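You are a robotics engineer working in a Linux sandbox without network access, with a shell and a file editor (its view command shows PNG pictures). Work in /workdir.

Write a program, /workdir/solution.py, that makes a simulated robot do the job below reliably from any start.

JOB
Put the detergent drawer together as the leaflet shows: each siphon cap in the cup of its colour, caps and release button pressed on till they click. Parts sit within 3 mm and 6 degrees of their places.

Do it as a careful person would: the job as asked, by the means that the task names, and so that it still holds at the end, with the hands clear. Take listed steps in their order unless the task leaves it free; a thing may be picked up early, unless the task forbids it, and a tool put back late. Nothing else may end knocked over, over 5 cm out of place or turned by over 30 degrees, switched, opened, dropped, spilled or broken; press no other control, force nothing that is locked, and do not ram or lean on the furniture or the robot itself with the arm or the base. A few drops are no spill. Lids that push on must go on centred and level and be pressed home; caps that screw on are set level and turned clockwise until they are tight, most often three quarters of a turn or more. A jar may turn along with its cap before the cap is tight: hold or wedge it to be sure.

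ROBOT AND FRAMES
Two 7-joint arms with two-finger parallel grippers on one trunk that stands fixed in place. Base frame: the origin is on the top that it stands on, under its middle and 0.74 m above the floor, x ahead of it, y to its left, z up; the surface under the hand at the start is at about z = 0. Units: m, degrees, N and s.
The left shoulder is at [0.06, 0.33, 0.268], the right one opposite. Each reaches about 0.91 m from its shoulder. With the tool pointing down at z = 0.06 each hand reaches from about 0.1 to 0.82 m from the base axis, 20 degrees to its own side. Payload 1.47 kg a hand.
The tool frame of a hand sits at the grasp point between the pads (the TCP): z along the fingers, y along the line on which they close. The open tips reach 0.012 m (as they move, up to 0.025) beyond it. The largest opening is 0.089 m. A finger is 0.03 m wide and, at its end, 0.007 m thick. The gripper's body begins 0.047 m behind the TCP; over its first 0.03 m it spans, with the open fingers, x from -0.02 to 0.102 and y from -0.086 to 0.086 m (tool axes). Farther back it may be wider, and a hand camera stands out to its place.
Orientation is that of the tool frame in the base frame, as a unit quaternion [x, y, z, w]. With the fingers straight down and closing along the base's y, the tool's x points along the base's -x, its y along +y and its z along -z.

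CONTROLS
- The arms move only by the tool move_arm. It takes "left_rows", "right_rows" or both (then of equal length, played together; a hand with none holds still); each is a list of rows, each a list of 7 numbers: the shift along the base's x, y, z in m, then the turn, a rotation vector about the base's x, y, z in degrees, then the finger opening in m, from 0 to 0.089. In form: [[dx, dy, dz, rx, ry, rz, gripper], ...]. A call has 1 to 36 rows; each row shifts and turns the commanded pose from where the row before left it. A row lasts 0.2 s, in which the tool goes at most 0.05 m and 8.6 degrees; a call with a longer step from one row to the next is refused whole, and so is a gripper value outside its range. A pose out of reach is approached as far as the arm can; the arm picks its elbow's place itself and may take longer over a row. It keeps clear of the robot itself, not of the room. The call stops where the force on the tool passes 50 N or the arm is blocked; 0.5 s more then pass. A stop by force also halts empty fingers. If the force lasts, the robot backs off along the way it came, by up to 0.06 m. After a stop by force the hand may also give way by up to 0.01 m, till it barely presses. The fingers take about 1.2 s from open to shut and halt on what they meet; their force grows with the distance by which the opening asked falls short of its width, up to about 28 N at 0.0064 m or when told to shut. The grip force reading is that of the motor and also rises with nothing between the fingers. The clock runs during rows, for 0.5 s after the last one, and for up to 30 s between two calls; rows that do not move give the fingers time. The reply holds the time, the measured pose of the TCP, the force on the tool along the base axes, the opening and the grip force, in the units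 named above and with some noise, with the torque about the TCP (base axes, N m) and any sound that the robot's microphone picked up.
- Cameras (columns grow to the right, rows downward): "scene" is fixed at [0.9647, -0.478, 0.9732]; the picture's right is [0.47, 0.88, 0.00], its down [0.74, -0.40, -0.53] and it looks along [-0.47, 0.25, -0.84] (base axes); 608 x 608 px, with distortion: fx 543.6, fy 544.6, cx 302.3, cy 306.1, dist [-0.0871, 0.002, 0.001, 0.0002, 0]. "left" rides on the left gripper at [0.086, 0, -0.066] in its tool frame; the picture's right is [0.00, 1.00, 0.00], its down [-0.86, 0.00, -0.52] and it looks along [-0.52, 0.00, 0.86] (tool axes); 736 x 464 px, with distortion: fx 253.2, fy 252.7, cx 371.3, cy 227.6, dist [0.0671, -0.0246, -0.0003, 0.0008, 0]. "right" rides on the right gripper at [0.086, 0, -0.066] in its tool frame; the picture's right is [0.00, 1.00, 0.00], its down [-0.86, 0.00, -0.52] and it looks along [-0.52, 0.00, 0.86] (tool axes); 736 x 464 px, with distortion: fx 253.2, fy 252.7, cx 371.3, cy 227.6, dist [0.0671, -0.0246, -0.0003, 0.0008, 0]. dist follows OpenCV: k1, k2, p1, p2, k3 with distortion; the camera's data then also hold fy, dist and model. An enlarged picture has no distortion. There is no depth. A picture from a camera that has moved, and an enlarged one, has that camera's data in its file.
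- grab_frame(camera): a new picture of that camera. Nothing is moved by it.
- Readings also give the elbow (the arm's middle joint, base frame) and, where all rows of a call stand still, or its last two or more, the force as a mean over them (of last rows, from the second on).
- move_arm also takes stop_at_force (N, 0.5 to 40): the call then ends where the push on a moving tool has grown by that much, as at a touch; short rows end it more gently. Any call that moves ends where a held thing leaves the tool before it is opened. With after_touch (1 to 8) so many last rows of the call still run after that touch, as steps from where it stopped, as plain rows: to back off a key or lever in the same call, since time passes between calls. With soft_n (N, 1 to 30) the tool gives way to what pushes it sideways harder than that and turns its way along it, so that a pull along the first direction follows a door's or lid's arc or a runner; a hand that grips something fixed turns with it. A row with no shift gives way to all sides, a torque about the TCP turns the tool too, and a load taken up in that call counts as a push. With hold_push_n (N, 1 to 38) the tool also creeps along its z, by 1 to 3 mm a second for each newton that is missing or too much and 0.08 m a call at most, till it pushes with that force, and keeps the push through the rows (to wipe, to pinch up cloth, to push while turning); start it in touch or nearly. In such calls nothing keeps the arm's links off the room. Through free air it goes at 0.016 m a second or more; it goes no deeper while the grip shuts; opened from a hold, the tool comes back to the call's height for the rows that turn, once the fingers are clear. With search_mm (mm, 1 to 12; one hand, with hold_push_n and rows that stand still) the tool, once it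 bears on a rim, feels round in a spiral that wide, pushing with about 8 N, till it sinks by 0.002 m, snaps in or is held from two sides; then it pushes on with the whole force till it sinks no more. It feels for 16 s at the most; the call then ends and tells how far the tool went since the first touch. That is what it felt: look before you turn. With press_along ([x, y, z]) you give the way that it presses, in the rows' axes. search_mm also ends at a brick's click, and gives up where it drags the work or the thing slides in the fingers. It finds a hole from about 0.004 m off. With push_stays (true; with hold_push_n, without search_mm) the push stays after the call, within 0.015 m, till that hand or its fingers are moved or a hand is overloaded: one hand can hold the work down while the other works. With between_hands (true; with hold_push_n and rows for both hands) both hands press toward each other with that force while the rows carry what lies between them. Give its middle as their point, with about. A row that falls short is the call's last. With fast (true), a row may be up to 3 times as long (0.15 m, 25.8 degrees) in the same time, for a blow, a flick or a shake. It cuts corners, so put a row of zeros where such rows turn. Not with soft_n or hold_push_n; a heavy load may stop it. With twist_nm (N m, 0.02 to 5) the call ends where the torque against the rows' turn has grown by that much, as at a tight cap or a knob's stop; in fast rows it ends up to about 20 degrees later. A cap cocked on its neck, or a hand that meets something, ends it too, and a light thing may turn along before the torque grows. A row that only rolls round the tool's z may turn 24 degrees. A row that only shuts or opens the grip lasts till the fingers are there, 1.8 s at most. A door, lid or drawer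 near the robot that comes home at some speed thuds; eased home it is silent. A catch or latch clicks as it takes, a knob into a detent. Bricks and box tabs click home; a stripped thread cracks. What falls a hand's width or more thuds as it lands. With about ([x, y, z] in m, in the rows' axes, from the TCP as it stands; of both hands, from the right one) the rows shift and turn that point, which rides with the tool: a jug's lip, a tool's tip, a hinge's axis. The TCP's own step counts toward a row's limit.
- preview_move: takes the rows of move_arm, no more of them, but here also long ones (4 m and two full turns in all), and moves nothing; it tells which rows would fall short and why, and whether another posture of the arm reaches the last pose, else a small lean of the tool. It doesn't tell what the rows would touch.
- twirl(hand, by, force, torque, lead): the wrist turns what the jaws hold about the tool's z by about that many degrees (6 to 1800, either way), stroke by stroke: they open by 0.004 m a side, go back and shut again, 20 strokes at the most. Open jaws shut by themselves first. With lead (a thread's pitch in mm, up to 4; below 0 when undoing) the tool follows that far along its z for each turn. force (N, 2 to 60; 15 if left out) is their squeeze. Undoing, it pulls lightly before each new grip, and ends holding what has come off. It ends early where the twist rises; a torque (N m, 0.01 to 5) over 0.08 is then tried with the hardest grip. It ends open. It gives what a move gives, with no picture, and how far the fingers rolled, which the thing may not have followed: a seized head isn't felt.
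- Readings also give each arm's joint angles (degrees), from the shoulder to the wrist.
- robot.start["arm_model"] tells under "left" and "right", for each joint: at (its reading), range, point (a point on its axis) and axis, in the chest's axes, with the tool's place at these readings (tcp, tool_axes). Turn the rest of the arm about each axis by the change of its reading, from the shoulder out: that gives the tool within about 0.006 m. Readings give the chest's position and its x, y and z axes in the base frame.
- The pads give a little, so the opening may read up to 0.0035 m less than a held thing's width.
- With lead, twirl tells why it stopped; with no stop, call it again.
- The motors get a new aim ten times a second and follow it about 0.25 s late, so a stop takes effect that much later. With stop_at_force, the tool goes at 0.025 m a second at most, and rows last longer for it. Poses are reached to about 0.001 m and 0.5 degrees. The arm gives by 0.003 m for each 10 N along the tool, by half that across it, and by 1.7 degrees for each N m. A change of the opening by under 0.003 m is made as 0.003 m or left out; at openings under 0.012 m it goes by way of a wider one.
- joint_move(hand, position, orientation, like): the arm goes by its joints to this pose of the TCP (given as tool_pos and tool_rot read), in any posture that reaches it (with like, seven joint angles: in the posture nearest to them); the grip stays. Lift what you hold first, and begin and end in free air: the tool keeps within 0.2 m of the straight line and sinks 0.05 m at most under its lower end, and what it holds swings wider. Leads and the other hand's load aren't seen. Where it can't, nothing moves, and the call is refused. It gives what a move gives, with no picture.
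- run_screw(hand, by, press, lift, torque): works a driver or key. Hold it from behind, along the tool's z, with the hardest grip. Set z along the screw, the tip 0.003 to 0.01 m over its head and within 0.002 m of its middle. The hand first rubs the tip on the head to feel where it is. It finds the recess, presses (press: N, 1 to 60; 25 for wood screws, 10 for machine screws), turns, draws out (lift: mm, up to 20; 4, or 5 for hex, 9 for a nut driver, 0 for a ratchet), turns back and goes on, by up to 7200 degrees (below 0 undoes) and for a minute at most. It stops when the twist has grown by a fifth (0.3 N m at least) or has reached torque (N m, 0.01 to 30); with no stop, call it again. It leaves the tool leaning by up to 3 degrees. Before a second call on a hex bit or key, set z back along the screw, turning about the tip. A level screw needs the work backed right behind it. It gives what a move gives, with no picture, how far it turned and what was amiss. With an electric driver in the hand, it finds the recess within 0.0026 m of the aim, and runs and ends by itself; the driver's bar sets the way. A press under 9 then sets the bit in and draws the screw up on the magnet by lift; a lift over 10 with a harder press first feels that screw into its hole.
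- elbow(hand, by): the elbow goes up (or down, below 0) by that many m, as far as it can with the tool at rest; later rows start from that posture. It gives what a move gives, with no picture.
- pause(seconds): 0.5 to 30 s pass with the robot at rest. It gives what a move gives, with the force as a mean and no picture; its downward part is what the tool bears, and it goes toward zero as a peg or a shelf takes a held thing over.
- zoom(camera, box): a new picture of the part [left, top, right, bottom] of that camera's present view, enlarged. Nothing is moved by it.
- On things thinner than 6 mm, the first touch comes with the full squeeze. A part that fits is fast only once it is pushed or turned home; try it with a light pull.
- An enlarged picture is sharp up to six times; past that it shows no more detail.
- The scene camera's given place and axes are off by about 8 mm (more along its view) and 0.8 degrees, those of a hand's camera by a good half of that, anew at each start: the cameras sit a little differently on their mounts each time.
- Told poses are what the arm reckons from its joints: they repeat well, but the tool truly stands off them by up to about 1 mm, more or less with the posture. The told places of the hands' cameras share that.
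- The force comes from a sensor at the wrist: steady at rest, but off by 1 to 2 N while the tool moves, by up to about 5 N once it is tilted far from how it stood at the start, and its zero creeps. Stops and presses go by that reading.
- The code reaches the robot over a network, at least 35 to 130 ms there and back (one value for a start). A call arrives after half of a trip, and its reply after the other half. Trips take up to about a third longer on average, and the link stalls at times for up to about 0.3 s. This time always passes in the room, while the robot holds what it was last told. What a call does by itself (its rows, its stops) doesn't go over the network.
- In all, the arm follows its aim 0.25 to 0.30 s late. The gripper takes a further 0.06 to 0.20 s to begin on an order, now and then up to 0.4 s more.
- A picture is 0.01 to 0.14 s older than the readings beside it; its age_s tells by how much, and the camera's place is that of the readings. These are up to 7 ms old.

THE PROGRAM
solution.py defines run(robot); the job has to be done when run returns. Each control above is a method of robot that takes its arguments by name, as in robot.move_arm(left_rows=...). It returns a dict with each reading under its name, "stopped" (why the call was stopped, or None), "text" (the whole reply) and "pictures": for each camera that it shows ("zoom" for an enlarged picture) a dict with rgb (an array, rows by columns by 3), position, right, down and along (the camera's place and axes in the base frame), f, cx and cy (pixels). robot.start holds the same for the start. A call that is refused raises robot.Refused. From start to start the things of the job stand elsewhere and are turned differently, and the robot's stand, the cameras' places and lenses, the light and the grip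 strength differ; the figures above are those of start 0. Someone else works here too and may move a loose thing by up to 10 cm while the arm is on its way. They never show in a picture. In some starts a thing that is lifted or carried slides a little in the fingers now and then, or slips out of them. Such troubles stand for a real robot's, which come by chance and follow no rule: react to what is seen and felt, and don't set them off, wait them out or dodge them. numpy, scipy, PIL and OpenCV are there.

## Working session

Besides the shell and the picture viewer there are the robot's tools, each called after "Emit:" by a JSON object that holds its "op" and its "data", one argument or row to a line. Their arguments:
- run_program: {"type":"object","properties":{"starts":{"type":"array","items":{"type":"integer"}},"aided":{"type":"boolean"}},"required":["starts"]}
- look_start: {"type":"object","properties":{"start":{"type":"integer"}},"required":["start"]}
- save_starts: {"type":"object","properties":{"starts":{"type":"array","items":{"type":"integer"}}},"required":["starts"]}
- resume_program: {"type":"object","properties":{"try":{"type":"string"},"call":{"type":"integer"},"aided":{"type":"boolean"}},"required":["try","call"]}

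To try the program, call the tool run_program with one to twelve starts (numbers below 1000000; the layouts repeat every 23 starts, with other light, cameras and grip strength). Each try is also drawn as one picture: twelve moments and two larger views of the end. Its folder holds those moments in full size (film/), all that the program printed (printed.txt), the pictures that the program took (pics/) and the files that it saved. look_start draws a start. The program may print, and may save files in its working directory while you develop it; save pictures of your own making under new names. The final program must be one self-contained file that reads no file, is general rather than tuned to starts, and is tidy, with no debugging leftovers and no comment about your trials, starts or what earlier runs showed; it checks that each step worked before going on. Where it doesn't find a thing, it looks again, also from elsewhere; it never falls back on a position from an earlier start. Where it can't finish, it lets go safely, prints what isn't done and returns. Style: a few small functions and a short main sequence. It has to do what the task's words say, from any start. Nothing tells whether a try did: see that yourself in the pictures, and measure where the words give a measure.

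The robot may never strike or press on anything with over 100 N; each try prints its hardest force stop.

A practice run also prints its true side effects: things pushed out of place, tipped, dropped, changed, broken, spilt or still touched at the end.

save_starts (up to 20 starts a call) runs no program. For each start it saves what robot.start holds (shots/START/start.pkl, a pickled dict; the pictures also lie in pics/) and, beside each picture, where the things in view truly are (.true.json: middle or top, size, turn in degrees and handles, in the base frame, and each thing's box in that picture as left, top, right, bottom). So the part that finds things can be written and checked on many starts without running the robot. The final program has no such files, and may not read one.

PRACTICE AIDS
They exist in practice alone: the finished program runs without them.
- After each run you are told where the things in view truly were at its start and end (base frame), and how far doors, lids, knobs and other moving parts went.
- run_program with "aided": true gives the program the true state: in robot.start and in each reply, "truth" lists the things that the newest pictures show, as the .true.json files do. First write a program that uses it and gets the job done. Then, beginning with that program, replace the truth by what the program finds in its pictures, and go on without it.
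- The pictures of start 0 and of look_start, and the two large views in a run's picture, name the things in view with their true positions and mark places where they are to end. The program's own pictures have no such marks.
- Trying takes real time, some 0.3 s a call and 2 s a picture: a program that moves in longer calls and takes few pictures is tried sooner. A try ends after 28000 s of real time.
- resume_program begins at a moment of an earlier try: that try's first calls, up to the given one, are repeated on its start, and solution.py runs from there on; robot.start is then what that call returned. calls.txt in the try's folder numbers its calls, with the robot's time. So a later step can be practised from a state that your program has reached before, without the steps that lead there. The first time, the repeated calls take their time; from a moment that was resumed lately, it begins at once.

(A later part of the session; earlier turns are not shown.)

```bash
cd /workdir && cat src/f_job.py && cat src/tail.py
```

```text
# ---------------------------------------------------------------- handling

TOUCH = 5
IN_PLACE = 2.3


def approach(bench, planner):
    """Brings the hand over the part and makes sure of the part's pose. Returns the grasp's number and the tool's pose."""
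    arm, part = bench.arm, planner.part
    for attempt in range(4):
        planner.look_ahead()
        cost, number, tool = planner.best_pick(part.T)
        if np.isinf(cost):
            raise Setback(f'no way to take the {part.name}')
        width, planned = planner.grasps.width[number], part.T
        postures, cost = planner.reach(tool[None], hand_boxes(width, min(89, width + PLAY)))
        if np.isinf(cost[0]):
            planner.shun(number, 3)
            continue
        arm.travel(postures[0])
        bench.look(part)
        if part.apart(planned, part.T) < 4:
            return number, part.twin(part.T, planned) @ inv(planned) @ tool
    raise Setback(f'the {part.name} does not stay where it was seen')


def pick_up(bench, planner):
    """Takes the part and lifts it. Returns the grasp's number."""
    arm, part = bench.arm, planner.part
    number, tool = approach(bench, planner)
    width, grip = planner.grasps.width[number], inv(planner.grasps.tool[number])
    part.T = before = tool @ grip
    planner.shun(number, .2)
    fingers = carry(tool, corners(hand_boxes(width, min(89, width + PLAY))[:2]))
    clear = carry(part.T, corners(part.outer))[:, 2].max() - fingers[:, 2].min() + 8
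    arm.opening = min(89, width + PLAY)
    arm.move(raised(tool, clear), 50)
    if not bench.track(part) or part.apart(before, part.T) > 4:
        part.known = False
        raise Setback(f'the {part.name} is not where it was')
    tool = part.twin(part.T, before) @ inv(grip)
    if norm(difference(arm.T, tool)[0][:2]) > 1.2 or abs(arm.width - arm.opening) > 1.5:
        arm.move(raised(tool, clear))
    if not arm.move(tool, 20, stop_at_force=TOUCH) and norm(difference(arm.T, tool)[0]) > 2:
        raise Setback(f'the hand met something on its way to the {part.name}')
    arm.open_to(0)
    if not -4 < arm.width - width < 2.5 or arm.width < .6:
        raise Setback(f'the fingers missed the {part.name}')
    arm.load, arm.grip, part.riders = part, grip, []
    arm.rise()
    bench.track_load(bench.view_of(part))
    return number


def let_go(arm):
    """Opens the fingers a little and draws them straight up."""
    arm.load = None
    arm.open_to(arm.width + PLAY)
    arm.rise()


def set_down(bench, planner, number):
    """Puts the held part on a free place, so that it can be taken anew."""
    arm, part = bench.arm, planner.part
    posture, target = planner.best_set_down(number)
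    arm.travel(posture)
    for height in (12, 3):
        bench.track_load(bench.view_of(part))
        arm.move(raised(part.twin(target, part.T) @ inv(arm.grip), height), 80)
    arm.move(raised(arm.T, -6), 4, stop_at_force=2)
    part.T = part.twin(target, part.T)
    let_go(arm)


def find_drawer(bench, view=None):
    """Corrects the drawer's pose by a picture."""
    drawer, before = bench.drawer, bench.drawer.T
    if not bench.track(drawer, view) or drawer.apart(before, drawer.T) > 8:
        drawer.known = False
        raise Setback('the drawer is not where it was')


def line_up(bench, part, height):
    """Holds the part over its seat, by sight of both."""
    arm = bench.arm
    for _ in range(4):
        find_drawer(bench)
        view = bench.view_of(part, *[part.host] * (part.host is not bench.drawer))
        if part.host is not bench.drawer:
            bench.track(part.host, view, np.array([1, 1, .2, .2, .2, 1]))
        bench.track_load(view)
        target = raised(part.twin(part.home(), part.T), height)
        off = part.apart(part.T, target)
        if off > .5:
            arm.move(target @ inv(arm.grip), 80)
        if off < 3:
            return


def lower(arm, entry, depth):
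    """Lowers the held part by feel through a mouth that lies entry under it. Tells how much of depth is left."""
    goal, mouth = arm.T[2, 3] - depth, arm.T[2, 3] - entry
    for size in (1, 1.5, 2, None):
        if arm.move(raised(arm.T, min(0, max(goal, mouth - 4) - arm.T[2, 3])), 7, stop_at_force=3):
            arm.move(raised(arm.T, goal - arm.T[2, 3]), 15, stop_at_force=TOUCH)
        if arm.T[2, 3] < goal + 2.5 or not size:
            return arm.T[2, 3] - goal
        arm.wiggle(size, 3)


def insert(bench, part, posture, height):
    """Lowers the held part into its seat and lets go there."""
    arm = bench.arm
    arm.travel(posture)
    for _ in range(3):
        line_up(bench, part, part.entry + 4)
        above = arm.T[2, 3]
        height = max(height, 6 * part.clicks)
        if lower(arm, 4, part.entry + 4 - height) < 4:
            part.T = part.twin(part.home(), part.T)
            return let_go(arm)
        arm.move(raised(arm.T, above - arm.T[2, 3]), 40)
    raise Setback(f'the {part.name} does not go in')


def press(bench, planner, force):
    """Presses on the part's top with the shut fingertips. Tells whether that made a click."""
    arm, part = bench.arm, planner.part
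    tops = np.array([carry(part.T, middle + half * Z)[0] for middle, half in as_boxes([box for _, box in part.handles])])
    top = tops[tops[:, 2].argmax()]
    tools = pose(top + fingertip(0) * Z) @ spins(15) @ DOWN
    boxes = hand_boxes(0, 0)
    postures, cost = planner.reach(tools, boxes)
    cost += planner.crowd_cost(raised(tools, part.home()[2, 3] - part.T[2, 3]), boxes)
    if np.isinf(cost.min()):
        raise Setback(f'no way to press the {part.name}')
    arm.travel(postures[cost.argmin()])
    arm.opening = 0
    tool = tools[cost.argmin()]
    arm.move(raised(tool, 6), 50)
    arm.move(raised(tool, part.home()[2, 3] - part.T[2, 3] - 16), 6, stop_at_force=force)
    clicked = 'click' in arm.text
    arm.rise()
    return clicked


def misfit(bench, part):
    """How far the part is from its seat, as it shows beside the drawer."""
    find_drawer(bench)
    if not bench.track(part, spread=np.array([1, 1, 4, 1.5, 1.5, 1.5])):
        part.known = False
        raise Setback(f'the {part.name} is not where it was put')
    return part.apart(part.T, part.home())


def over_seat(part):
    """Whether the part stands in its seat or straight over it."""
    height = part.T[2, 3] - part.home()[2, 3]
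    return height < part.entry and part.apart(part.T, raised(part.home(), height)) < 5


def settle(bench, planner):
    """Presses a part that stands over its seat if it needs that. Tells whether it is then seen in its seat."""
    part = planner.part
    if misfit(bench, part) < IN_PLACE and not part.clicks:
        return True
    if over_seat(part):
        press(bench, planner, 40 if part.clicks else 10)
    return misfit(bench, part) < IN_PLACE


def fit_part(bench, part):
    """Works on one part till it is seen in its seat. Tells whether that came about."""
    arm, planner, number = bench.arm, Planner(bench, part), None
    for _ in range(12):
        try:
            bench.find([bench.drawer, part])
            if not arm.load and over_seat(part) and settle(bench, planner):
                bench.drawer.riders.append(part)
                return True
            if not arm.load:
                number = pick_up(bench, planner)
            seating = planner.best_seating() if planner.direct[number] < planner.onward[number] + .5 else None
            if seating:
                insert(bench, part, *seating)
            else:
                planner.shun(number, 2 * (planner.direct[number] < planner.onward[number] + .5))
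                set_down(bench, planner, number)
        except Setback as setback:
            print(f'{part.name}: {setback}')
            recover(bench, part)
    return False


def recover(bench, part):
    """Gets the hand clear after a setback, and gives up a part that is no longer in the fingers."""
    arm = bench.arm
    if arm.load and arm.width < .6 or not arm.load:
        arm.load, part.known = None, False
        arm.open_to(arm.width + PLAY)
    arm.rise()


def run(robot):
    bench = Bench(robot)
    bench.take_stock()
    for part in bench.parts:
        if not fit_part(bench, part):
            print('not done:', part.name)
            break
    bench.arm.move(raised(bench.arm.T, 80))


# ================================================================ DEV
import pickle, sys, os, traceback, re
np.set_printoptions(precision=1, suppress=True, linewidth=220)
_LOG = open('log.txt', 'w'); _S = dict(call=0, clock=0, pic=0, truth={}, views={}, fits=[], bench=None)
_T0 = time.time()
def log(*a): _print(f"[{_S['call']:4d} {_S['clock']:5.0f} {time.time() - _T0:4.0f}]", *a, file=_LOG, flush=True)
_print = print
def print(*a):
    log('PRINT', *a); _S['n'] = _S.get('n', 0) + 1
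    if _S['n'] < 9 or 'not done' in str(a[0]): _print(f"[{_S['call']}]", *[str(x)[:70] for x in a])
_NAMES = {'detergent drawer':'drawer','drawer divider':'divider','liquid flap':'flap','softener cup':'blue cup','bleach cup':'green cup','cup cover':'cover','drawer front':'front','blue siphon cap':'blue cap','green siphon cap':'green cap','release button':'button','leaflet':'leaflet','slotted block':'block'}
class _Proxy:
    def __init__(s, r): s.r, s.start, s.Refused = r, r.start, r.Refused
    def __getattr__(s, name):
        def call(**k):
            _S['call'] += 1
            try: out = getattr(s.r, name)(**k)
            except s.Refused as e:
                log(name, 'REFUSED', e, np.round(k.get('like', 0))); raise
            _S['clock'] = out.get('clock', _S['clock'])
            if name in ('zoom', 'grab_frame'):
                _S['pic'] += 1
                _S['truth'] = {}
                tr = out.get('truth') or []
                for t in (tr.get('things', []) if isinstance(tr, dict) else tr): _S['truth'][_NAMES.get(t['name'], t['name'])] = t
                log(' zoom', k['camera'], 'pic', _S['pic'], np.round(k['box']).astype(int))
            elif name != 'preview_move':
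                h = k.get('hand') or ('left' if 'left_rows' in k else 'right')
                what = ''
                if name == 'move_arm':
                    rows = np.array(k[h + '_rows']); what = f"n{len(rows)} d{rows[:, :3].sum(0) * 1000} r{rows[:, 3:6].sum(0)} o{rows[-1, 6] * 1000:.1f} " + ' '.join(f'{a}={b}' for a, b in k.items() if 'rows' not in a)
                else: what = f"dq{abs(np.array(out[h + '_joint angles']) - k['like']).max():.1f} q{np.round(out[h + '_joint angles']).astype(int)}" if 'like' in k else str(k)
                extra = [l for l in out['text'].split('\n') if l.strip() and 'joints allow' not in l and not re.match(r'\s*(clock|left_|right_|chest)', l)]
                log(' ' + name, h[0], what, '-> p', np.array(out[h + '_tool_pos']) * 1000, 'F', np.array(out[h + '_wrist_force']), f"w{out[h + '_gripper_width'] * 1000:.1f} g{out[h + '_grip_force']}", ' / '.join(extra)[:330])
            return out
        return call
_vinit = View.__init__
def _v(s, picture, *a):
    _vinit(s, picture, *a); s.n = _S['pic']; s.call = _S['call']; s.truth = _S['truth']
View.__init__ = _v
_fit = fit
def fit(view, thing, T, spread, others=(), axes=np.eye(3)):
    out = _fit(view, thing, T, spread, others, axes)
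    if view.n not in _S['views']: _S['views'][view.n] = dict(T=view.T, told=view.told, f=view.focal, mid=view.middle, cast=view.cast, clear=np.packbits(view.clear), size=view.size, call=view.call, truth=view.truth)
    _S['fits'].append(dict(pic=view.n, name=thing.name, T0=T, spread=spread, axes=axes, others={o.name: o.T for o in others}, own=thing.T, riders=[r.name for r in thing.riders], out=tuple(out), rec=_S.get('rec')))
    if not _S.get('rec'): _say('fit', view, thing, out, T)
    return out
def _say(tag, view, thing, out, T=None):
    t = view.truth.get(thing.name); s = ''
    if T is not None: d = difference(T, out.T); s += f' d{thing.centre(out.T) - thing.centre(T)} r{d[1]}'
    if t: s += f" ERR{thing.centre(out.T) - 1000 * np.array(t['centre'])} yaw{t['yaw']} tilt{t['tilt']}"
    log(f'   {tag} {thing.name} q{out.quality:.2f} e{out.evidence:.0f} c{thing.centre(out.T)} yaw{np.degrees(np.arctan2(out.T[1, 0], out.T[0, 0])):.1f} z{np.round(out.T[:3, 2], 2).tolist()}' + s)
_rec = recognise
def recognise(view, thing, *a):
    _S['rec'] = True
    try: out = _rec(view, thing, *a)
    finally: _S['rec'] = False
    if out: _say('rec', view, thing, out[0]); log('      rivals', [(round(float(f.evidence)), round(float(thing.apart(f.T, out[0].T)))) for f in out[1:6] if np.isfinite(f.evidence)])
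    else: log('   rec', thing.name, 'nothing')
    return out
def _wrap(owner, name):
    f = owner[name] if isinstance(owner, dict) else getattr(owner, name)
    def g(*a, **k):
        log(name.upper(), *[x.name if isinstance(x, Thing) else [t.name for t in x] if isinstance(x, list) and x and isinstance(x[0], Thing) else np.round(x, 1) for x in a if isinstance(x, (Thing, int, float)) or isinstance(x, np.ndarray) and x.size <= 3 or isinstance(x, list) and x and isinstance(x[0], Thing)])
        if name == 'fit_part':
            b = a[0]; r = b.robot; ov = b.overview; b.robot = b.arm.robot = b.idle.robot = None; b.overview = []
            pickle.dump(dict(bench=_state(b), part=a[1].name), open(f"state_{_S['call']}.pkl", 'wb')); b.robot = b.arm.robot = b.idle.robot = r; b.overview = ov
        out = f(*a, **k)
        if name == 'calibrate': log('  mount', *[np.round(v, 2).tolist() for v in difference(np.eye(4), a[0].arm.mount)], a[0].drawer.T[:3, 3])
        if name in ('misfit', 'press', 'lower'): log('  ->', out)
        if name == 'fence': log('  ->', a[0].leaflet[:3, 3], np.degrees(np.arctan2(a[0].leaflet[1, 0], a[0].leaflet[0, 0])))
        return out
    owner.__setitem__(name, g) if isinstance(owner, dict) else setattr(owner, name, g)
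def _state(b):
    simple = lambda o: {k: v for k, v in vars(o).items() if k in ('T', 'known', 'bias', 'mount', 'cast', 'opening', 'room', 'lens', 'leaflet', 'table', 'spread', 'scene_box')}
    return dict(side=b.arm.side, bench=simple(b), arm=simple(b.arm), idle=simple(b.idle), things={t.name: (simple(t), [r.name for r in t.riders]) for t in b.things})
for _n in ('survey', 'park', 'calibrate', 'identify', 'look_round', 'look', 'face', 'fence', 'measure_leaflet'):
    if hasattr(Bench, _n): _wrap(Bench, _n)
for _n in ('approach', 'pick_up', 'set_down', 'line_up', 'insert', 'lower', 'press', 'misfit', 'fit_part', 'recover'):
    if _n in globals(): _wrap(globals(), _n)
_run = run
def run(robot):
    try:
        if os.path.exists('/workdir/tmp/resume.py'): exec(open('/workdir/tmp/resume.py').read(), globals()); _resume(_Proxy(robot))
        else: _run(_Proxy(robot))
    except Exception: log(traceback.format_exc()); _print(traceback.format_exc()[-600:])
    finally: pickle.dump(dict(views=_S['views'], fits=_S['fits']), open('fits.pkl', 'wb')); _print('clock', _S['clock'], 'calls', _S['call'], 'pics', _S['pic'], 'cpu', round(time.process_time()), 'wall', round(time.time() - _T0))
```

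```bash
cd /workdir && ls runs | tail -12; cat tmp/lg; grep -n "PRINT\|FIT_PART" runs/018_start3/log.txt | head -40; grep -n "PRINT\|FIT_PART" runs/018_start14/log.txt | head -30; grep -n "PRINT\|FIT_PART" runs/018_start1/log.txt | head -30
```

```text
013_start9
014_start0
015_start12
016_start0
016_start14
016_start3
016_start9
017_start14
018_start0
018_start1
018_start14
018_start3
#!/bin/sh
# usage: lg RUN [from [to]]
f=$(ls -d /workdir/runs/$1*|head -1)/log.txt
grep -v " zoom \|rivals" $f | awk -v a=${2:-0} -v b=${3:-99999} '{n=substr($0,2,4)+0; if(n>=a&&n<=b)print}' | sed 's/  */ /g; s/\[ /[/g; s/ \]/]/g; s/ r\[-*0\. -*0\. -*0\.\]//; s/stop_at_force/saf/; s/move_arm/mv/; s/the force on the tool changed/force/;s/; the commanded pose is now the measured one//' | cut -c1-${W:-200}
110:[  43    69  210] FIT_PART divider
155:[  67    98  330] FIT_PART flap
198:[  89   123  430] FIT_PART blue cup
247:[ 117   157  555] FIT_PART green cup
302:[ 145   191  673] FIT_PART blue cap
310:[ 147   198  698] PRINT blue cap: the blue cap is not where it was
418:[ 201   274  921] PRINT blue cap: the blue cap is not where it was
445:[ 217   293  975] PRINT blue cap: not found: blue cap
472:[ 233   314 1028] PRINT blue cap: not found: blue cap
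499:[ 249   335 1076] PRINT blue cap: not found: blue cap
526:[ 265   354 1121] PRINT blue cap: not found: blue cap
553:[ 281   373 1169] PRINT blue cap: not found: blue cap
580:[ 297   394 1224] PRINT blue cap: not found: blue cap
607:[ 313   413 1274] PRINT blue cap: not found: blue cap
634:[ 329   434 1331] PRINT blue cap: not found: blue cap
637:[ 330   436 1333] PRINT not done: blue cap
108:[  41    61  195] FIT_PART divider
169:[  70    94  319] PRINT divider: the divider is not where it was
290:[ 138   196  625] PRINT divider: not found: divider
365:[ 177   272  827] PRINT divider: no way to take the divider
394:[ 192   304  887] PRINT divider: no view of that place
399:[ 193   306  889] PRINT divider: no view of that place
404:[ 194   307  891] PRINT divider: no view of that place
409:[ 195   308  894] PRINT divider: no view of that place
414:[ 196   310  896] PRINT divider: no view of that place
419:[ 197   311  898] PRINT divider: no view of that place
424:[ 198   312  901] PRINT divider: no view of that place
429:[ 199   313  903] PRINT divider: no view of that place
432:[ 200   315  906] PRINT not done: divider
107:[  41    63  201] FIT_PART divider
149:[  62    86  303] FIT_PART flap
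211:[  91   117  429] PRINT flap: the flap is not where it was
248:[ 107   135  493] FIT_PART blue cup
290:[ 128   160  583] FIT_PART green cup
331:[ 149   187  682] PRINT green cup: the green cup is not where it was put
374:[ 167   211  761] PRINT green cup: no way to take the green cup
383:[ 169   213  768] PRINT green cup: no way to take the green cup
392:[ 171   215  774] PRINT green cup: no way to take the green cup
401:[ 173   217  780] PRINT green cup: no way to take the green cup
410:[ 175   219  787] PRINT green cup: no way to take the green cup
419:[ 177   221  792] PRINT green cup: no way to take the green cup
428:[ 179   224  799] PRINT green cup: no way to take the green cup
437:[ 181   226  804] PRINT green cup: no way to take the green cup
446:[ 183   228  809] PRINT green cup: no way to take the green cup
455:[ 185   230  814] PRINT green cup: no way to take the green cup
458:[ 186   232  817] PRINT not done: green cup
```

```bash
cd /workdir && W=230 tmp/lg 018_start3 145 205 | grep -v "fit drawer"
```

```text
[145 191 673] fit green cup q0.90 e311 c[310. 309.5 19.2] yaw-101.9 z[-0.0, 0.01, 1.0] d[0.5 0.6 0.9] r[0.6 0.1 -0.2] ERR[-1. -0.5 -0.8] yaw-102.0 tilt0
[145 191 673] -> 1.2126693060482594
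[145 191 673] FIT_PART blue cap
[145 191 673] PICK_UP
[145 191 673] APPROACH
[146 198 695] joint_move l dq1.0 q[-1 -11 -6 153 111 14 -127] -> p [478.5 384.8 134.3] F [0.3 0.3 0.1] w0.0 g22.2 
[146 198 695] LOOK blue cap
[146 198 695] IDENTIFY ['blue cap'] [493.2 381.8 8.8]
[147 198 698] rec blue cap nothing
[147 198 698] PRINT blue cap: the blue cap is not where it was
[147 198 698] RECOVER blue cap
[148 200 701] mv l n1 d[0. 0. 0.] o8.0 -> p [478.5 384.7 134.4] F [0.1 0.4 0.1] w8.1 g0.1 
[148 200 701] FACE [493.2 381.8 18.] 260
[149 203 710] joint_move l dq1.8 q[-5 -8 -2 117 0 70 -96] -> p [494.6 381.1 277.5] F [0.2 0.6 0.1] w8.1 g0.0 
[149 203 710] IDENTIFY ['blue cap'] [493.2 381.8 18.]
[150 203 712] rec blue cap q0.97 e139 c[493.3 382.1 8.7] yaw165.2 z[-0.97, 0.24, -0.0] ERR[-0.7 -0.9 0.7] yaw-13.0 tilt90
[150 203 712] PICK_UP
[150 203 712] APPROACH
[151 208 727] joint_move l dq0.4 q[0 -11 -7 153 111 14 -127] -> p [477.8 386.1 134.4] F [0.3 0.6 -0.1] w8.1 g0.2 
[151 208 727] LOOK blue cap
[151 208 727] IDENTIFY ['blue cap'] [493.3 382.1 8.7]
[152 208 730] rec blue cap q0.94 e73 c[495.1 382.4 8.7] yaw-17.1 z[-0.97, 0.24, 0.0] ERR[1.1 -0.6 0.7] yaw-13.0 tilt90
[153 212 737] mv l n9 d[1.5 -0.1 -81.] r[0.1 0.1 0.] o24.0 -> p [480.3 386.7 53.2] F [-0.1 0.8 0.3] w23.9 g0.1 
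[154 212 738] fit blue cap q0.99 e132 c[494.9 382.1 8.9] yaw161.7 z[-0.97, 0.24, 0.0] d[-0.3 -0.3 0.2] r[-0. -0. 0.2] ERR[0.9 -0.9 0.9] yaw-13.0 tilt90
[155 212 741] mv l n1 d[-0.4 -1.2 0.3] r[0.1 0.1 0.2] o24.0 -> p [479.4 384.6 53.] F [-0.2 0.7 0.1] w23.9 g0.1 
[156 214 745] mv l n6 d[0.5 0.9 -22.3] r[0.2 0. 0.2] o24.0 saf=5 -> p [480.7 385.8 31.8] F [0.3 0.3 0.7] w23.9 g0.0 
[157 215 748] mv l n1 d[0. 0. 0.] o0.0 -> p [479.9 384.9 31.8] F [0.5 0.3 1.7] w16.1 g27.4 
[158 218 756] mv l n8 d[0. 0. 110.] o0.0 -> p [479.5 385.6 141.7] F [-0.3 0.5 0.] w16.1 g28.1 
[159 218 757] fit blue cap q0.89 e81 c[494.4 382.8 118.1] yaw25.0 z[-0.97, 0.24, -0.01] d[-0.6 0.4 -1.9] r[-0.1 -0.7 -0.6] ERR[0.4 -0.2 0.1] yaw113.0 tilt90
[159 218 757] SET_DOWN
[160 221 769] joint_move l dq0.8 q[0 14 -27 105 54 75 -63] -> p [602.1 405.1 255.] F [0.4 0.9 0.3] w16.1 g27.8 
[161 223 777] joint_move l dq0.5 q[-30 61 -17 45 4 120 -14] -> p [447.3 662.2 127.4] F [-0.1 0. -0.1] w16.1 g28.2 
[162 223 780] fit blue cap q0.93 e97 c[424.9 650.7 112.3] yaw-150.3 z[0.03, 0.01, 1.0] d[-0.2 0. 0.1] r[-0.8 1.7 -0.] ERR[-1.1 -0.3 0.3] yaw30.0 tilt1
[163 225 785] mv l n5 d[-0.4 -0.8 -77.5] r[0.7 -1.7 0.3] o0.0 -> p [447.6 660.3 49.3] F [0.2 0.5 0.4] w16.1 g28.3 
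[164 225 787] fit blue cap q0.85 e68 c[425.3 649.2 33.8] yaw-149.8 z[0.0, 0.01, 1.0] d[-0.1 -0.1 0.] r[-0.5 0.1 -0.] ERR[-1.7 -0.8 -0.2] yaw31.0 tilt1
[165 226 789] mv l n1 d[-0.3 0.6 -8.6] r[0.6 -0.1 -0.2] o0.0 -> p [445.9 660.8 40.8] F [0. 0.2 0.3] w16.1 g28.2 
[166 228 795] mv l n8 d[0. 0. -6.] o0.0 saf=2 -> p [446. 660.7 37.9] F [0.3 -0.1 0.7] w16.1 g28.0 stopped in row 7 (left hand): force by as much as was asked; the commanded pose now lies on the row's line, as far along as the tool
[167 230 797] mv l n1 d[0. 0. 0.] o24.1 -> p [446. 660.7 38.] F [0. 0.2 0.1] w24.8 g0.1 
[168 231 800] mv l n6 d[0. 0. 80.7] o24.1 -> p [446.3 661. 119.2] F [0.1 0.1 -0.4] w24.8 g0.0 
[168 231 800] PICK_UP
[168 231 800] APPROACH
[169 235 809] joint_move l dq2.3 q[-39 11 -2 120 0 49 3] -> p [430.3 652.8 134.3] F [0.7 0.2 0.3] w24.8 g0.1 
[169 235 809] LOOK blue cap
[169 235 809] IDENTIFY ['blue cap'] [425. 650. 22.]
[170 235 811] rec blue cap q0.89 e110 c[426. 650.9 21.9] yaw-4.4 z[0.0, 0.0, 1.0] ERR[0. -0.1 -0.1] yaw31.0 tilt0
[171 238 814] mv l n6 d[0.9 1.4 -57.4] r[0. -0. -0.2] o24.0 -> p [431.1 654.7 76.4] F [-0.4 0.8 0.4] w24.8 g0.0 
[172 238 816] fit blue cap q0.89 e114 c[425.9 650.7 21.7] yaw-136.9 z[0.0, 0.0, 1.0] d[-0.1 -0.2 -0.2] r[-0.1 0. -1.5] ERR[-0.1 -0.3 -0.3] yaw31.0 tilt0
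[173 240 819] mv l n7 d[-0. -0.2 -26.5] r[-0. -0. 0.3] o24.0 saf=5 -> p [431.3 654.5 49.9] F [0. 0.6 0.3] w24.8 g0.0 
[174 241 823] mv l n1 d[0. 0. 0.] o0.0 -> p [431.3 654.5 49.9] F [0.2 0.4 0.7] w15.5 g28.3 
[175 243 828] mv l n7 d[0. 0. 90.3] o0.0 -> p [431.3 654.4 140.5] F [0.6 0. 0.] w15.5 g28.0 
[176 243 829] fit blue cap q0.92 e79 c[425.9 650.2 111.8] yaw-134.8 z[0.0, 0.0, 1.0] d[-0.6 -0.4 -0.4] r[0.1 0. -0.] ERR[-1.1 -0.8 -0.2] yaw31.0 tilt0
[176 243 829] INSERT blue cap
[177 246 838] joint_move l dq0.4 q[15 -36 -30 160 -21 55 -99] -> p [328.2 396. 140.9] F [0.4 0.2 0.2] w15.5 g28.4 
[177 246 838] LINE_UP blue cap 27
[179 246 842] fit blue cup q0.71 e199 c[323.6 380.4 18.9] yaw-101.4 z[0.01, 0.0, 1.0] d[0.2 0.8 0.2] r[0.3 -0.1 0.4] ERR[-0.4 0.4 -1.1] yaw-101.0 tilt0
[179 246 842] fit blue cap q0.91 e75 c[328.6 403.1 112.4] yaw78.3 z[0.02, -0.01, 1.0] d[0.1 0.1 0.1] r[0.9 -0.1 0.] ERR[-0.4 0.1 -0.6] yaw-116.0 tilt1
[180 248 846] mv l n4 d[-0.1 1.2 -57.6] r[-0.6 -0. 0.3] o0.0 -> p [328.4 396.9 83.4] F [0.2 0.5 0.1] w15.5 g27.7 
[182 248 850] fit blue cup q0.73 e179 c[323.4 380.4 18.9] yaw-101.5 z[0.01, -0.0, 1.0] d[-0. 0.3 -0.1] r[0.1 -0.1 -0.] ERR[-0.6 0.4 -1.1] yaw-101.0 tilt0
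[182 248 850] fit blue cap q0.87 e69 c[328.1 402.5 55.9] yaw78.2 z[0.01, 0.01, 1.0] d[-0.2 -1. 0.7] r[-0.3 0. -0.1] ERR[-0.9 -0.5 0.9] yaw-116.0 tilt1
[183 250 852] mv l n1 d[0.2 1.1 -1.] r[0.5 -0. 0.3] o0.0 -> p [328.8 398. 82.5] F [-0.1 0.3 0.1] w15.5 g27.8 
[183 250 852] LOWER 4 21
[184 251 856] mv l n6 d[0. 0. -8.] o0.0 saf=3 -> p [328.5 398.1 78.2] F [0.3 0.3 0.4] w15.5 g28.2 stopped in row 6 (left hand): force by as much as was asked; the commanded pose now lies on the row's line, as far along as the tool
[185 254 865] mv l n12 d[0. 0. 0.] o0.0 hold_push_n=3 press_along=[0, 0, -1] -> p [329.1 398.5 67.7] F [0.1 0.2 -0.2] w15.5 g27.6 
[186 255 868] mv l n1 d[0. 0. 0.] o0.0 saf=3 -> p [329.1 398.4 67.7] F [0.1 0.2 -0.1] w15.5 g28.2 
[187 256 871] mv l n3 d[0. 0. -6.2] o0.0 saf=5 -> p [329.1 398.9 60.8] F [0.1 0.3 0.1] w15.5 g27.8 
[187 256 871] -> -0.7000000000000028
[188 258 874] mv l n1 d[0. 0. 0.] o23.5 -> p [329.1 398.9 60.8] F [0. 0.2 0.2] w23.6 g0.0 
[189 259 876] mv l n4 d[0. 0. 53.8] o23.5 -> p [328.8 398.1 114.5] F [0.2 0.3 0.1] w23.6 g0.1 
[189 259 876] MISFIT blue cap
[191 259 879] fit blue cap q0.99 e147 c[328.6 403.9 32.6] yaw78.5 z[-0.0, -0.01, 1.0] d[0.2 -0. 4.7] r[0.4 -0.8 -0.] ERR[-1.4 -0.1 1.6] yaw-111.0 tilt0
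[191 259 879] -> 4.8429704243530995
[191 259 879] PRESS 40
[192 260 881] joint_move l dq1.0 q[15 -35 -31 161 -22 53 -102] -> p [329.7 402.7 134.] F [0.2 0. 0.1] w23.6 g0.1 
[193 262 885] mv l n6 d[-0. 0.5 -51.3] r[0.1 -0.1 -0.] o0.0 -> p [329.7 403.4 82.5] F [-0.3 0.3 0.] w0.0 g22.8 
[194 267 899] mv l n22 d[-0. -0.2 -26.4] r[-0.2 0. -0.] o0.0 saf=40 -> p [333.4 404.6 76.5] F [-1.2 -0.3 3.5] w0.0 g21.9 heard: snap / stopped in row 20 (left hand): force by as much as was asked; the commanded pose now lies on th
[195 268 902] mv l n3 d[0. 0. 37.2] o0.0 -> p [332.7 405.2 113.3] F [0.3 0.2 0.3] w0.0 g22.7 
[195 268 902] -> False
[195 268 902] MISFIT blue cap
[197 268 905] fit blue cap q0.98 e139 c[331. 404.4 31.5] yaw78.5 z[-0.0, -0.01, 1.0] d[2.4 0.4 -1.] r[0. -0. -0.1] ERR[-1. -0.6 1.5] yaw-111.0 tilt0
[197 268 905] -> 3.5603631404522624
[197 268 905] PICK_UP
[197 268 905] APPROACH
[198 272 912] joint_move l dq0.6 q[14 -36 -30 162 -22 52 -98] -> p [330.7 398.1 134.4] F [0. 0.1 -0.3] w0.0 g23.1 
[198 272 913] LOOK blue cap
[198 272 913] IDENTIFY ['blue cap'] [331. 404.4 31.5]
[199 272 915] rec blue cap q0.75 e33 c[302. 418.9 8.2] yaw-88.4 z[0.2, 0.98, 0.0] ERR[-30. 13.9 -21.8] yaw-111.0 tilt0
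[199 272 915] FACE [302. 418.9 8.2] 110 -11.5
[200 274 919] joint_move l dq2.0 q[-46 -38 28 166 22 50 -37] -> p [302.5 419. 117.9] F [0. 0.3 0.5] w0.0 g22.7 
[200 274 919] IDENTIFY ['blue cap'] [302. 418.9 8.2]
[201 274 921] rec blue cap nothing
[201 274 921] PRINT blue cap: the blue cap is not where it was
[201 274 921] RECOVER blue cap
[202 276 924] mv l n1 d[0. 0. 0.] o8.0 -> p [303. 418.7 117.6] F [0. 0.4 0.1] w8.1 g0.1 
[202 276 924] LOOK_ROUND blue cap 0
[202 276 924] FACE [302. 418.9 0.] 330 0.1
[203 278 928] joint_move l dq1.0 q[-19 -44 0 137 0 87 -20] -> p [301.9 418.2 330.1] F [0.3 0.1 0.5] w8.1 g0.0 
[204 278 931] FACE [302. 418.9 0.] 330 179.7
[205 282 940] joint_move l dq0.5 q[-60 -50 24 136 18 92 137] -> p [302.6 417.7 329.5] F [0. 0.4 0.1] w8.1 g0.0 
```

```bash
cd /workdir && W=230 tmp/lg 018_start14 41 75
```

```text
[41 61 195] rec button q0.89 e108 c[489.5 -258.3 9.4] yaw176.1 z[-1.0, 0.05, -0.0] ERR[0.5 -2.3 0.4] yaw-3.0 tilt90
[41 61 195] FIT_PART divider
[41 61 195] PICK_UP
[41 61 195] APPROACH
[42 64 201] joint_move r dq0.5 q[-8 8 0 124 0 49 -53] -> p [532. -392.9 135.] F [-0.1 0. 0.] w88.8 g0.1 
[42 64 201] LOOK divider
[42 64 201] IDENTIFY ['divider'] [532.6 -395.2 35.6]
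[43 64 204] rec divider q0.99 e416 c[530.2 -396.3 35.2] yaw135.8 z[0.0, 0.0, 1.0] ERR[1.2 -2.3 -0.8] yaw-45.0 tilt0
[44 68 209] mv r n4 d[-2.8 -1.8 -38.7] r[0. 0.1 -0.] o40.0 -> p [528.6 -395.4 96.8] F [0. 0. 0.] w39.6 g0.1 
[45 68 211] fit divider q0.97 e403 c[530. -396.2 35.2] yaw-44.3 z[0.0, 0.0, 1.0] d[-0.2 0.1 -0.] ERR[1. -2.2 -0.8] yaw-45.0 tilt0
[46 70 215] mv r n6 d[0.3 0.7 -21.7] r[0.1 0. -0.] o40.0 saf=5 -> p [529.1 -394.8 74.6] F [0. 0.1 0.1] w39.6 g0.0 
[47 71 219] mv r n1 d[0. 0. 0.] o0.0 -> p [529.3 -394.8 74.9] F [0. 0.2 0.5] w32.0 g27.7 
[48 72 227] mv r n6 d[0. 0. 83.1] o0.0 -> p [528.8 -394.6 158.6] F [0.2 0.2 -0.4] w32.0 g28.1 
[49 72 228] fit divider q0.84 e348 c[530.2 -396.6 118.9] yaw-44.4 z[0.01, 0.0, 1.0] d[0.2 -0.4 0.] r[0. 0.2 -0.1] ERR[1.2 -1.6 -1.1] yaw-45.0 tilt0
[49 72 228] INSERT divider
[50 74 236] joint_move r dq0.4 q[9 -46 0 166 0 60 -6] -> p [293.3 -291.5 157.2] F [0.2 0. -0.3] w32.0 g28.6 
[50 74 236] LINE_UP divider 46
[51 74 239] fit drawer q0.96 e1464 c[295. -297.2 22.7] yaw104.7 z[-0.0, 0.0, 1.0] d[-0.1 -0.1 -0.3] r[-0. -0.1 0.] ERR[1. -2.2 -0.3] yaw104.0 tilt0
[52 74 241] fit divider q0.89 e353 c[294.6 -293.6 117.6] yaw-75.4 z[-0.01, -0.01, 1.0] d[-0.1 -0. 0.2] r[0.3 -0.4 -0.] ERR[0.6 -2.6 -0.4] yaw-76.0 tilt0
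[53 76 247] mv r n3 d[-0.4 0. -40.] r[-0.3 0.2 0.1] o0.0 -> p [292.7 -291.4 117.5] F [0. 0. -0.3] w32.0 g28.0 
[54 76 249] fit drawer q0.98 e1478 c[295. -297.1 22.6] yaw104.7 z[-0.0, 0.0, 1.0] d[-0. 0.1 -0.1] ERR[1. -2.1 -0.4] yaw104.0 tilt0
[55 76 251] fit divider q0.94 e404 c[293.6 -293.8 77.7] yaw-75.3 z[-0.0, 0.01, 1.0] d[0. 0.2 -0.1] r[-0.3 0.3 0.1] ERR[0.6 -1.8 -1.3] yaw-76.0 tilt1
[56 77 255] mv r n1 d[0.4 -0.3 -0.1] r[0.5 -0.1 0.] o0.0 -> p [292.6 -291.5 117.6] F [0. 0.3 -0.4] w32.0 g27.6 
[56 77 255] LOWER 4
[57 79 263] mv r n6 d[0. 0. -8.] o0.0 saf=3 -> p [292.9 -291.6 109.3] F [-0.1 0. -0.4] w32.0 g27.8 
[58 82 277] mv r n13 d[0. 0. -37.7] o0.0 saf=5 -> p [293. -291.6 71.7] F [-0.1 0.2 -0.4] w32.0 g28.0 
[58 82 277] -> 0.10000000000000853
[59 84 281] mv r n1 d[0. 0. 0.] o40.0 -> p [293.1 -291.6 71.8] F [-0.1 0.1 -0.1] w40.0 g0.1 
[60 85 285] mv r n4 d[0. 0. 42.4] o40.0 -> p [292.7 -291.5 115.4] F [0. 0.1 -0.4] w40.0 g0.1 
[60 85 285] MISFIT divider
[61 85 286] fit drawer q0.93 e1525 c[295.4 -297.1 22.7] yaw104.8 z[-0.0, 0.0, 1.0] d[0.4 -0. 0.1] r[0. 0. 0.1] ERR[1.4 -2.1 -0.3] yaw104.0 tilt0
[62 85 288] fit divider q0.77 e193 c[293. -293.3 29.8] yaw-75.9 z[0.02, -0.02, 1.0] d[-1. 0.4 -1.8] r[1. 1.1 -0.6] ERR[-1. -1.3 -2.2] yaw-76.0 tilt0
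[62 85 288] -> 5.101571562127364
[62 85 288] PRESS 10
[63 86 291] joint_move r dq0.6 q[9 -44 1 169 0 55 -6] -> p [292.4 -291.6 135.1] F [0. 0. -0.6] w40.0 g0.0 
[64 88 296] mv r n5 d[0.1 -0.3 -46.4] r[0. -0.1 0.2] o0.0 -> p [292.3 -292.4 88.7] F [0.1 0. 0.1] w0.0 g23.0 
[65 91 304] mv r n17 d[0.2 0.5 -20.1] r[0.1 0.1 -0.2] o0.0 saf=10 -> p [293.1 -292.2 84.1] F [0. 0. 0.5] w0.0 g23.0 stopped in row 9 (right hand): force by as much as was asked; the commanded pose now lies on the row's line, as fa
[66 92 307] mv r n3 d[0. 0. 30.9] o0.0 -> p [292.7 -292.4 114.8] F [0. 0.1 -0.1] w0.0 g22.5 
[66 92 307] -> False
[66 92 307] MISFIT divider
[67 92 309] fit drawer q0.94 e1612 c[295.5 -296.9 22.6] yaw104.8 z[-0.0, -0.0, 1.0] d[0.2 0.3 -0.1] ERR[1.5 -1.9 -0.4] yaw104.0 tilt0
[68 92 311] fit divider q0.93 e302 c[292.7 -293.1 28.4] yaw-75.9 z[-0.01, -0.02, 1.0] d[-0.4 0.2 -1.4] r[0.4 -1.7 -0.1] ERR[-1.3 -2.1 -3.6] yaw-76.0 tilt0
[68 92 311] -> 6.368267176922584
[68 92 311] PICK_UP
[68 92 311] APPROACH
[69 94 316] joint_move r dq0.7 q[9 -45 0 170 1 55 -6] -> p [291.1 -292.6 135.5] F [0.2 0.2 0.3] w0.0 g22.5 
[69 94 316] LOOK divider
[69 94 316] IDENTIFY ['divider'] [292.7 -293.1 28.4]
[70 94 319] rec divider nothing
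[70 94 319] PRINT divider: the divider is not where it was
[70 94 319] RECOVER divider
[71 96 323] mv r n1 d[0. 0. 0.] o8.0 -> p [291.1 -292.5 135.2] F [-0.1 0.1 -0.2] w8.0 g0.1 
[71 96 323] LOOK_ROUND divider 0
[71 96 323] FACE [292.7 -293.1 0.] 330 14.1
[72 98 327] joint_move r dq0.4 q[9 -48 0 139 0 90 9] -> p [291.7 -291.5 330.3] F [0. 0.2 -0.6] w8.0 g0.0 
[73 98 330] FACE [292.7 -293.1 0.] 330 179.9
[74 102 340] joint_move r dq0.3 q[48 -54 -22 138 -18 94 -146] -> p [291.4 -291.4 330.2] F [-0.2 0.3 0.] w8.0 g0.1 
```

```bash
cd /workdir && W=230 tmp/lg 018_start1/ 80 92; echo; W=230 tmp/lg 018_start1/ 128 150; ls runs/018_start1/
```

```text
calls.txt
film
film.png
fits.pkl
log.txt
pics
printed.txt
solution.py
state_107.pkl
state_128.pkl
state_41.pkl
state_62.pklgrep: /workdir/runs/018_start1/calls.txt/log.txt: Not a directory
grep: /workdir/runs/018_start1/calls.txt/log.txt: Not a directory
```

```bash
cd /workdir && sed -i 's#^f=.*#f=/workdir/runs/$1/log.txt; [ -f $f ] || f=$(ls -d /workdir/runs/$1*|head -1)/log.txt#' tmp/lg; W=230 tmp/lg 018_start1 78 92 | grep -v "fit drawer"; echo; W=230 tmp/lg 018_start1 128 150| grep -v "fit drawer"; grep "snap" runs/018_start3/log.txt | cut -c1-600; grep -n "^ *19[3-5]" runs/018_start3/calls.txt | cut -c1-400
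```

```text
[78 103 376] mv l n6 d[0. 0. -8.] o0.0 saf=3 -> p [321.5 406.5 106.1] F [0.5 0.3 0.] w24.0 g28.1 
[79 106 388] mv l n11 d[0. 0. -32.2] o0.0 saf=5 -> p [321.6 406.7 74.4] F [0.5 0.5 0.3] w24.0 g27.3 
[79 106 388] -> 0.4999999999999858
[80 107 393] mv l n1 d[0. 0. 0.] o32.0 -> p [321.6 406.7 74.3] F [0.4 0.6 0.5] w32.1 g0.0 
[81 108 395] mv l n3 d[0. 0. 40.1] o32.0 -> p [321.1 406.7 114.9] F [0.4 0.1 -0.2] w32.1 g0.0 
[81 108 395] MISFIT flap
[83 108 398] fit flap q0.89 e98 c[319.7 406.6 28.6] yaw44.7 z[-0.01, 0.01, 1.0] d[-0.9 0.1 -2.] r[-0.4 -0.6 -0.2] ERR[-2.3 1.6 -2.4] yaw-45.0 tilt0
[83 108 398] -> 2.553061219237707
[83 108 398] PRESS 10
[84 110 401] joint_move l dq0.3 q[-4 -34 -13 163 -9 51 -54] -> p [320. 405.6 134.3] F [0.6 0.4 -0.1] w32.1 g0.1 
[85 111 406] mv l n5 d[0.2 0.8 -48.2] r[-0.1 0. 0.] o0.0 -> p [320.1 407.3 86.5] F [-0.1 0.8 0.1] w0.0 g22.7 
[86 114 414] mv l n18 d[0.1 -0.9 -20.5] r[-0. -0.1 0.] o0.0 saf=10 -> p [320.8 407.5 82.5] F [0.2 0.3 0.8] w0.0 g22.9 stopped in row 9 (left hand): force by as much as was asked; the commanded pose now lies on the row's line, as f
[87 115 418] mv l n3 d[0. 0. 32.] o0.0 -> p [319.9 407.4 114.4] F [0.4 0.6 -0.1] w0.0 g22.9 
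[87 115 418] -> False
[87 115 418] MISFIT flap
[89 115 421] fit flap q0.92 e113 c[320. 406.8 28.5] yaw44.6 z[-0.01, 0.01, 1.0] d[0.3 0.2 -0.1] r[-0.1 0. -0.1] ERR[-2. 1.8 -2.5] yaw-45.0 tilt0
[89 115 421] -> 2.84353141668213
[89 115 421] PICK_UP
[89 115 421] APPROACH
[90 117 426] joint_move l dq0.5 q[-4 -35 -14 164 -9 50 -55] -> p [320.3 407.3 134.3] F [0.4 0.5 -0.1] w0.0 g22.9 
[90 117 427] LOOK flap
[90 117 427] IDENTIFY ['flap'] [320. 406.8 28.5]
[91 117 429] rec flap q0.60 e31 c[323. 405.1 34.9] yaw44.0 z[-0.01, -0.01, 1.0] ERR[1. 0.1 3.9] yaw-45.0 tilt0
[91 117 429] PRINT flap: the flap is not where it was
[91 117 429] RECOVER flap
[92 119 433] mv l n1 d[0. 0. 0.] o8.0 -> p [320.4 406.8 134.] F [0.6 0.3 0.1] w8.1 g0.1 
[92 119 433] IDENTIFY ['flap'] [320. 406.8 18.]

[128 160 583] fit blue cup q0.81 e219 c[342.1 302.1 19.7] yaw135.6 z[-0.04, -0.01, 1.0] d[0.8 0. 0.1] r[0.6 -2.1 0.7] ERR[-0.9 0.1 -0.3] yaw135.0 tilt0
[128 160 583] -> 2.172177299975415
[128 160 583] FIT_PART green cup
[128 160 584] PICK_UP
[128 160 584] APPROACH
[129 163 591] joint_move l dq0.6 q[24 -10 0 145 0 45 69] -> p [401.3 173.8 134.3] F [-0.1 0.3 0.1] w10.8 g0.0 
[129 163 591] LOOK green cup
[129 163 591] IDENTIFY ['green cup'] [406. 178.9 15.9]
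[130 163 594] rec green cup q0.99 e436 c[406. 178.7 15.4] yaw-135.4 z[0.0, 0.0, 1.0] ERR[-1. 0.7 -0.6] yaw-135.0 tilt0
[131 167 603] mv l n8 d[1. -0.6 -70.] r[0.1 0.3 -0.1] o16.0 -> p [403.1 172.2 64.4] F [0.4 0.7 0.6] w15.9 g0.1 
[132 167 605] fit green cup q0.95 e331 c[406.3 178.7 15.5] yaw-135.4 z[0.0, 0.0, 1.0] d[0.3 0. 0.] r[0. -0. 0.1] ERR[-0.7 0.7 -0.5] yaw-135.0 tilt0
[133 170 611] mv l n8 d[-0.7 0.9 -28.1] r[0. 0.1 -0.] o16.0 saf=5 -> p [402.3 173.1 36.] F [0.1 0.6 0.4] w15.9 g0.0 
[134 171 614] mv l n1 d[0. 0. 0.] o0.0 -> p [402.3 173. 36.1] F [0. 0.5 0.6] w8.1 g27.9 
[135 173 621] mv l n7 d[0. 0. 91.1] o0.0 -> p [402.3 173.4 127.9] F [0.3 0.4 0.2] w8.1 g28.2 
[136 173 623] fit green cup q0.86 e237 c[406.2 179.5 107.2] yaw-135.2 z[0.0, -0.0, 1.0] d[0.2 0.2 -0.2] r[0.3 -0.2 0.2] ERR[-0.8 0.5 -0.8] yaw-135.0 tilt0
[136 173 623] INSERT green cup
[137 176 632] joint_move l dq0.6 q[26 -52 -36 169 -32 62 -27] -> p [286.7 357.5 126.8] F [0.4 0.6 0.] w8.1 g27.5 
[137 176 633] LINE_UP green cup 46
[139 176 637] fit green cup q0.83 e215 c[291.1 352.8 106.4] yaw135.3 z[-0.0, 0.0, 1.0] d[-0.1 -0. 0.] r[-0.2 0.1 0.1] ERR[-0.9 0.8 -0.6] yaw135.0 tilt0
[140 178 642] mv l n3 d[-0.7 0.2 -40.4] r[0.1 0.2 -0.4] o0.0 -> p [286.3 357.3 85.9] F [0.2 0.3 0.1] w8.1 g27.8 
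[142 178 645] fit green cup q0.82 e200 c[290.4 352.5 65.4] yaw134.6 z[-0.0, 0.0, 1.0] d[0.1 0. -0.] r[0.1 -0.3 -0.2] ERR[-0.6 0.5 -0.6] yaw135.0 tilt0
[143 179 648] mv l n1 d[2.1 -1.2 0.6] r[0.1 0.3 0.3] o0.0 -> p [288.4 356.3 86.8] F [0.3 0.7 -0.1] w8.1 g27.7 
[143 179 648] LOWER 4
[144 180 655] mv l n6 d[0. 0. -8.] o0.0 saf=3 -> p [288.6 356.5 79.4] F [0.2 0.4 0.] w8.1 g28.4 
[145 184 669] mv l n13 d[0. 0. -38.6] o0.0 saf=5 -> p [288.1 356.5 43.] F [-0.1 0.4 1.1] w8.1 g27.6 stopped in row 13 (left hand): force by as much as was asked; the commanded pose now lies on the row's line, as far along as the t
[145 184 669] -> 2.200000000000003
[146 185 674] mv l n1 d[0. 0. 0.] o16.1 -> p [288.1 356.5 42.9] F [0.2 0.5 0.2] w16.7 g0.1 
[147 187 678] mv l n6 d[0. 0. 71.8] o16.1 -> p [288.4 356.1 114.9] F [-0.1 0.7 0.6] w16.7 g0.1 
[147 187 678] MISFIT green cup
[149 187 682] fit green cup q0.53 e24 c[292.4 351.7 24.2] yaw134.2 z[-0.02, -0.02, 1.0] d[-0. 0.3 4.2] r[1.3 -1.1 -0.6] ERR[-0.6 -0.3 -1.8] yaw136.0 tilt13
[149 187 682] PRINT green cup: the green cup is not where it was put
[149 187 682] RECOVER green cup
[150 188 685] mv l n1 d[0. 0. 0.] o24.7 -> p [288.3 356.3 114.9] F [0.2 0.8 0.8] w24.8 g0.1 
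[150 188 685] IDENTIFY ['green cup'] [292.4 351.4 18.]
[ 194   267  899]  move_arm l n22 d[ -0.   -0.2 -26.4] r[-0.2  0.  -0. ] o0.0 stop_at_force=40 -> p [333.4 404.6  76.5] F [-1.2 -0.3  3.5] w0.0 g21.9 heard: snap / stopped in row 20 (left hand): the force on the tool changed by as much as was asked; the commanded pose now lies on the row's line, as far along as the tool got
193:193 268.3 s move_arm
194:194 268.4 s zoom
195:195 268.5 s zoom
```

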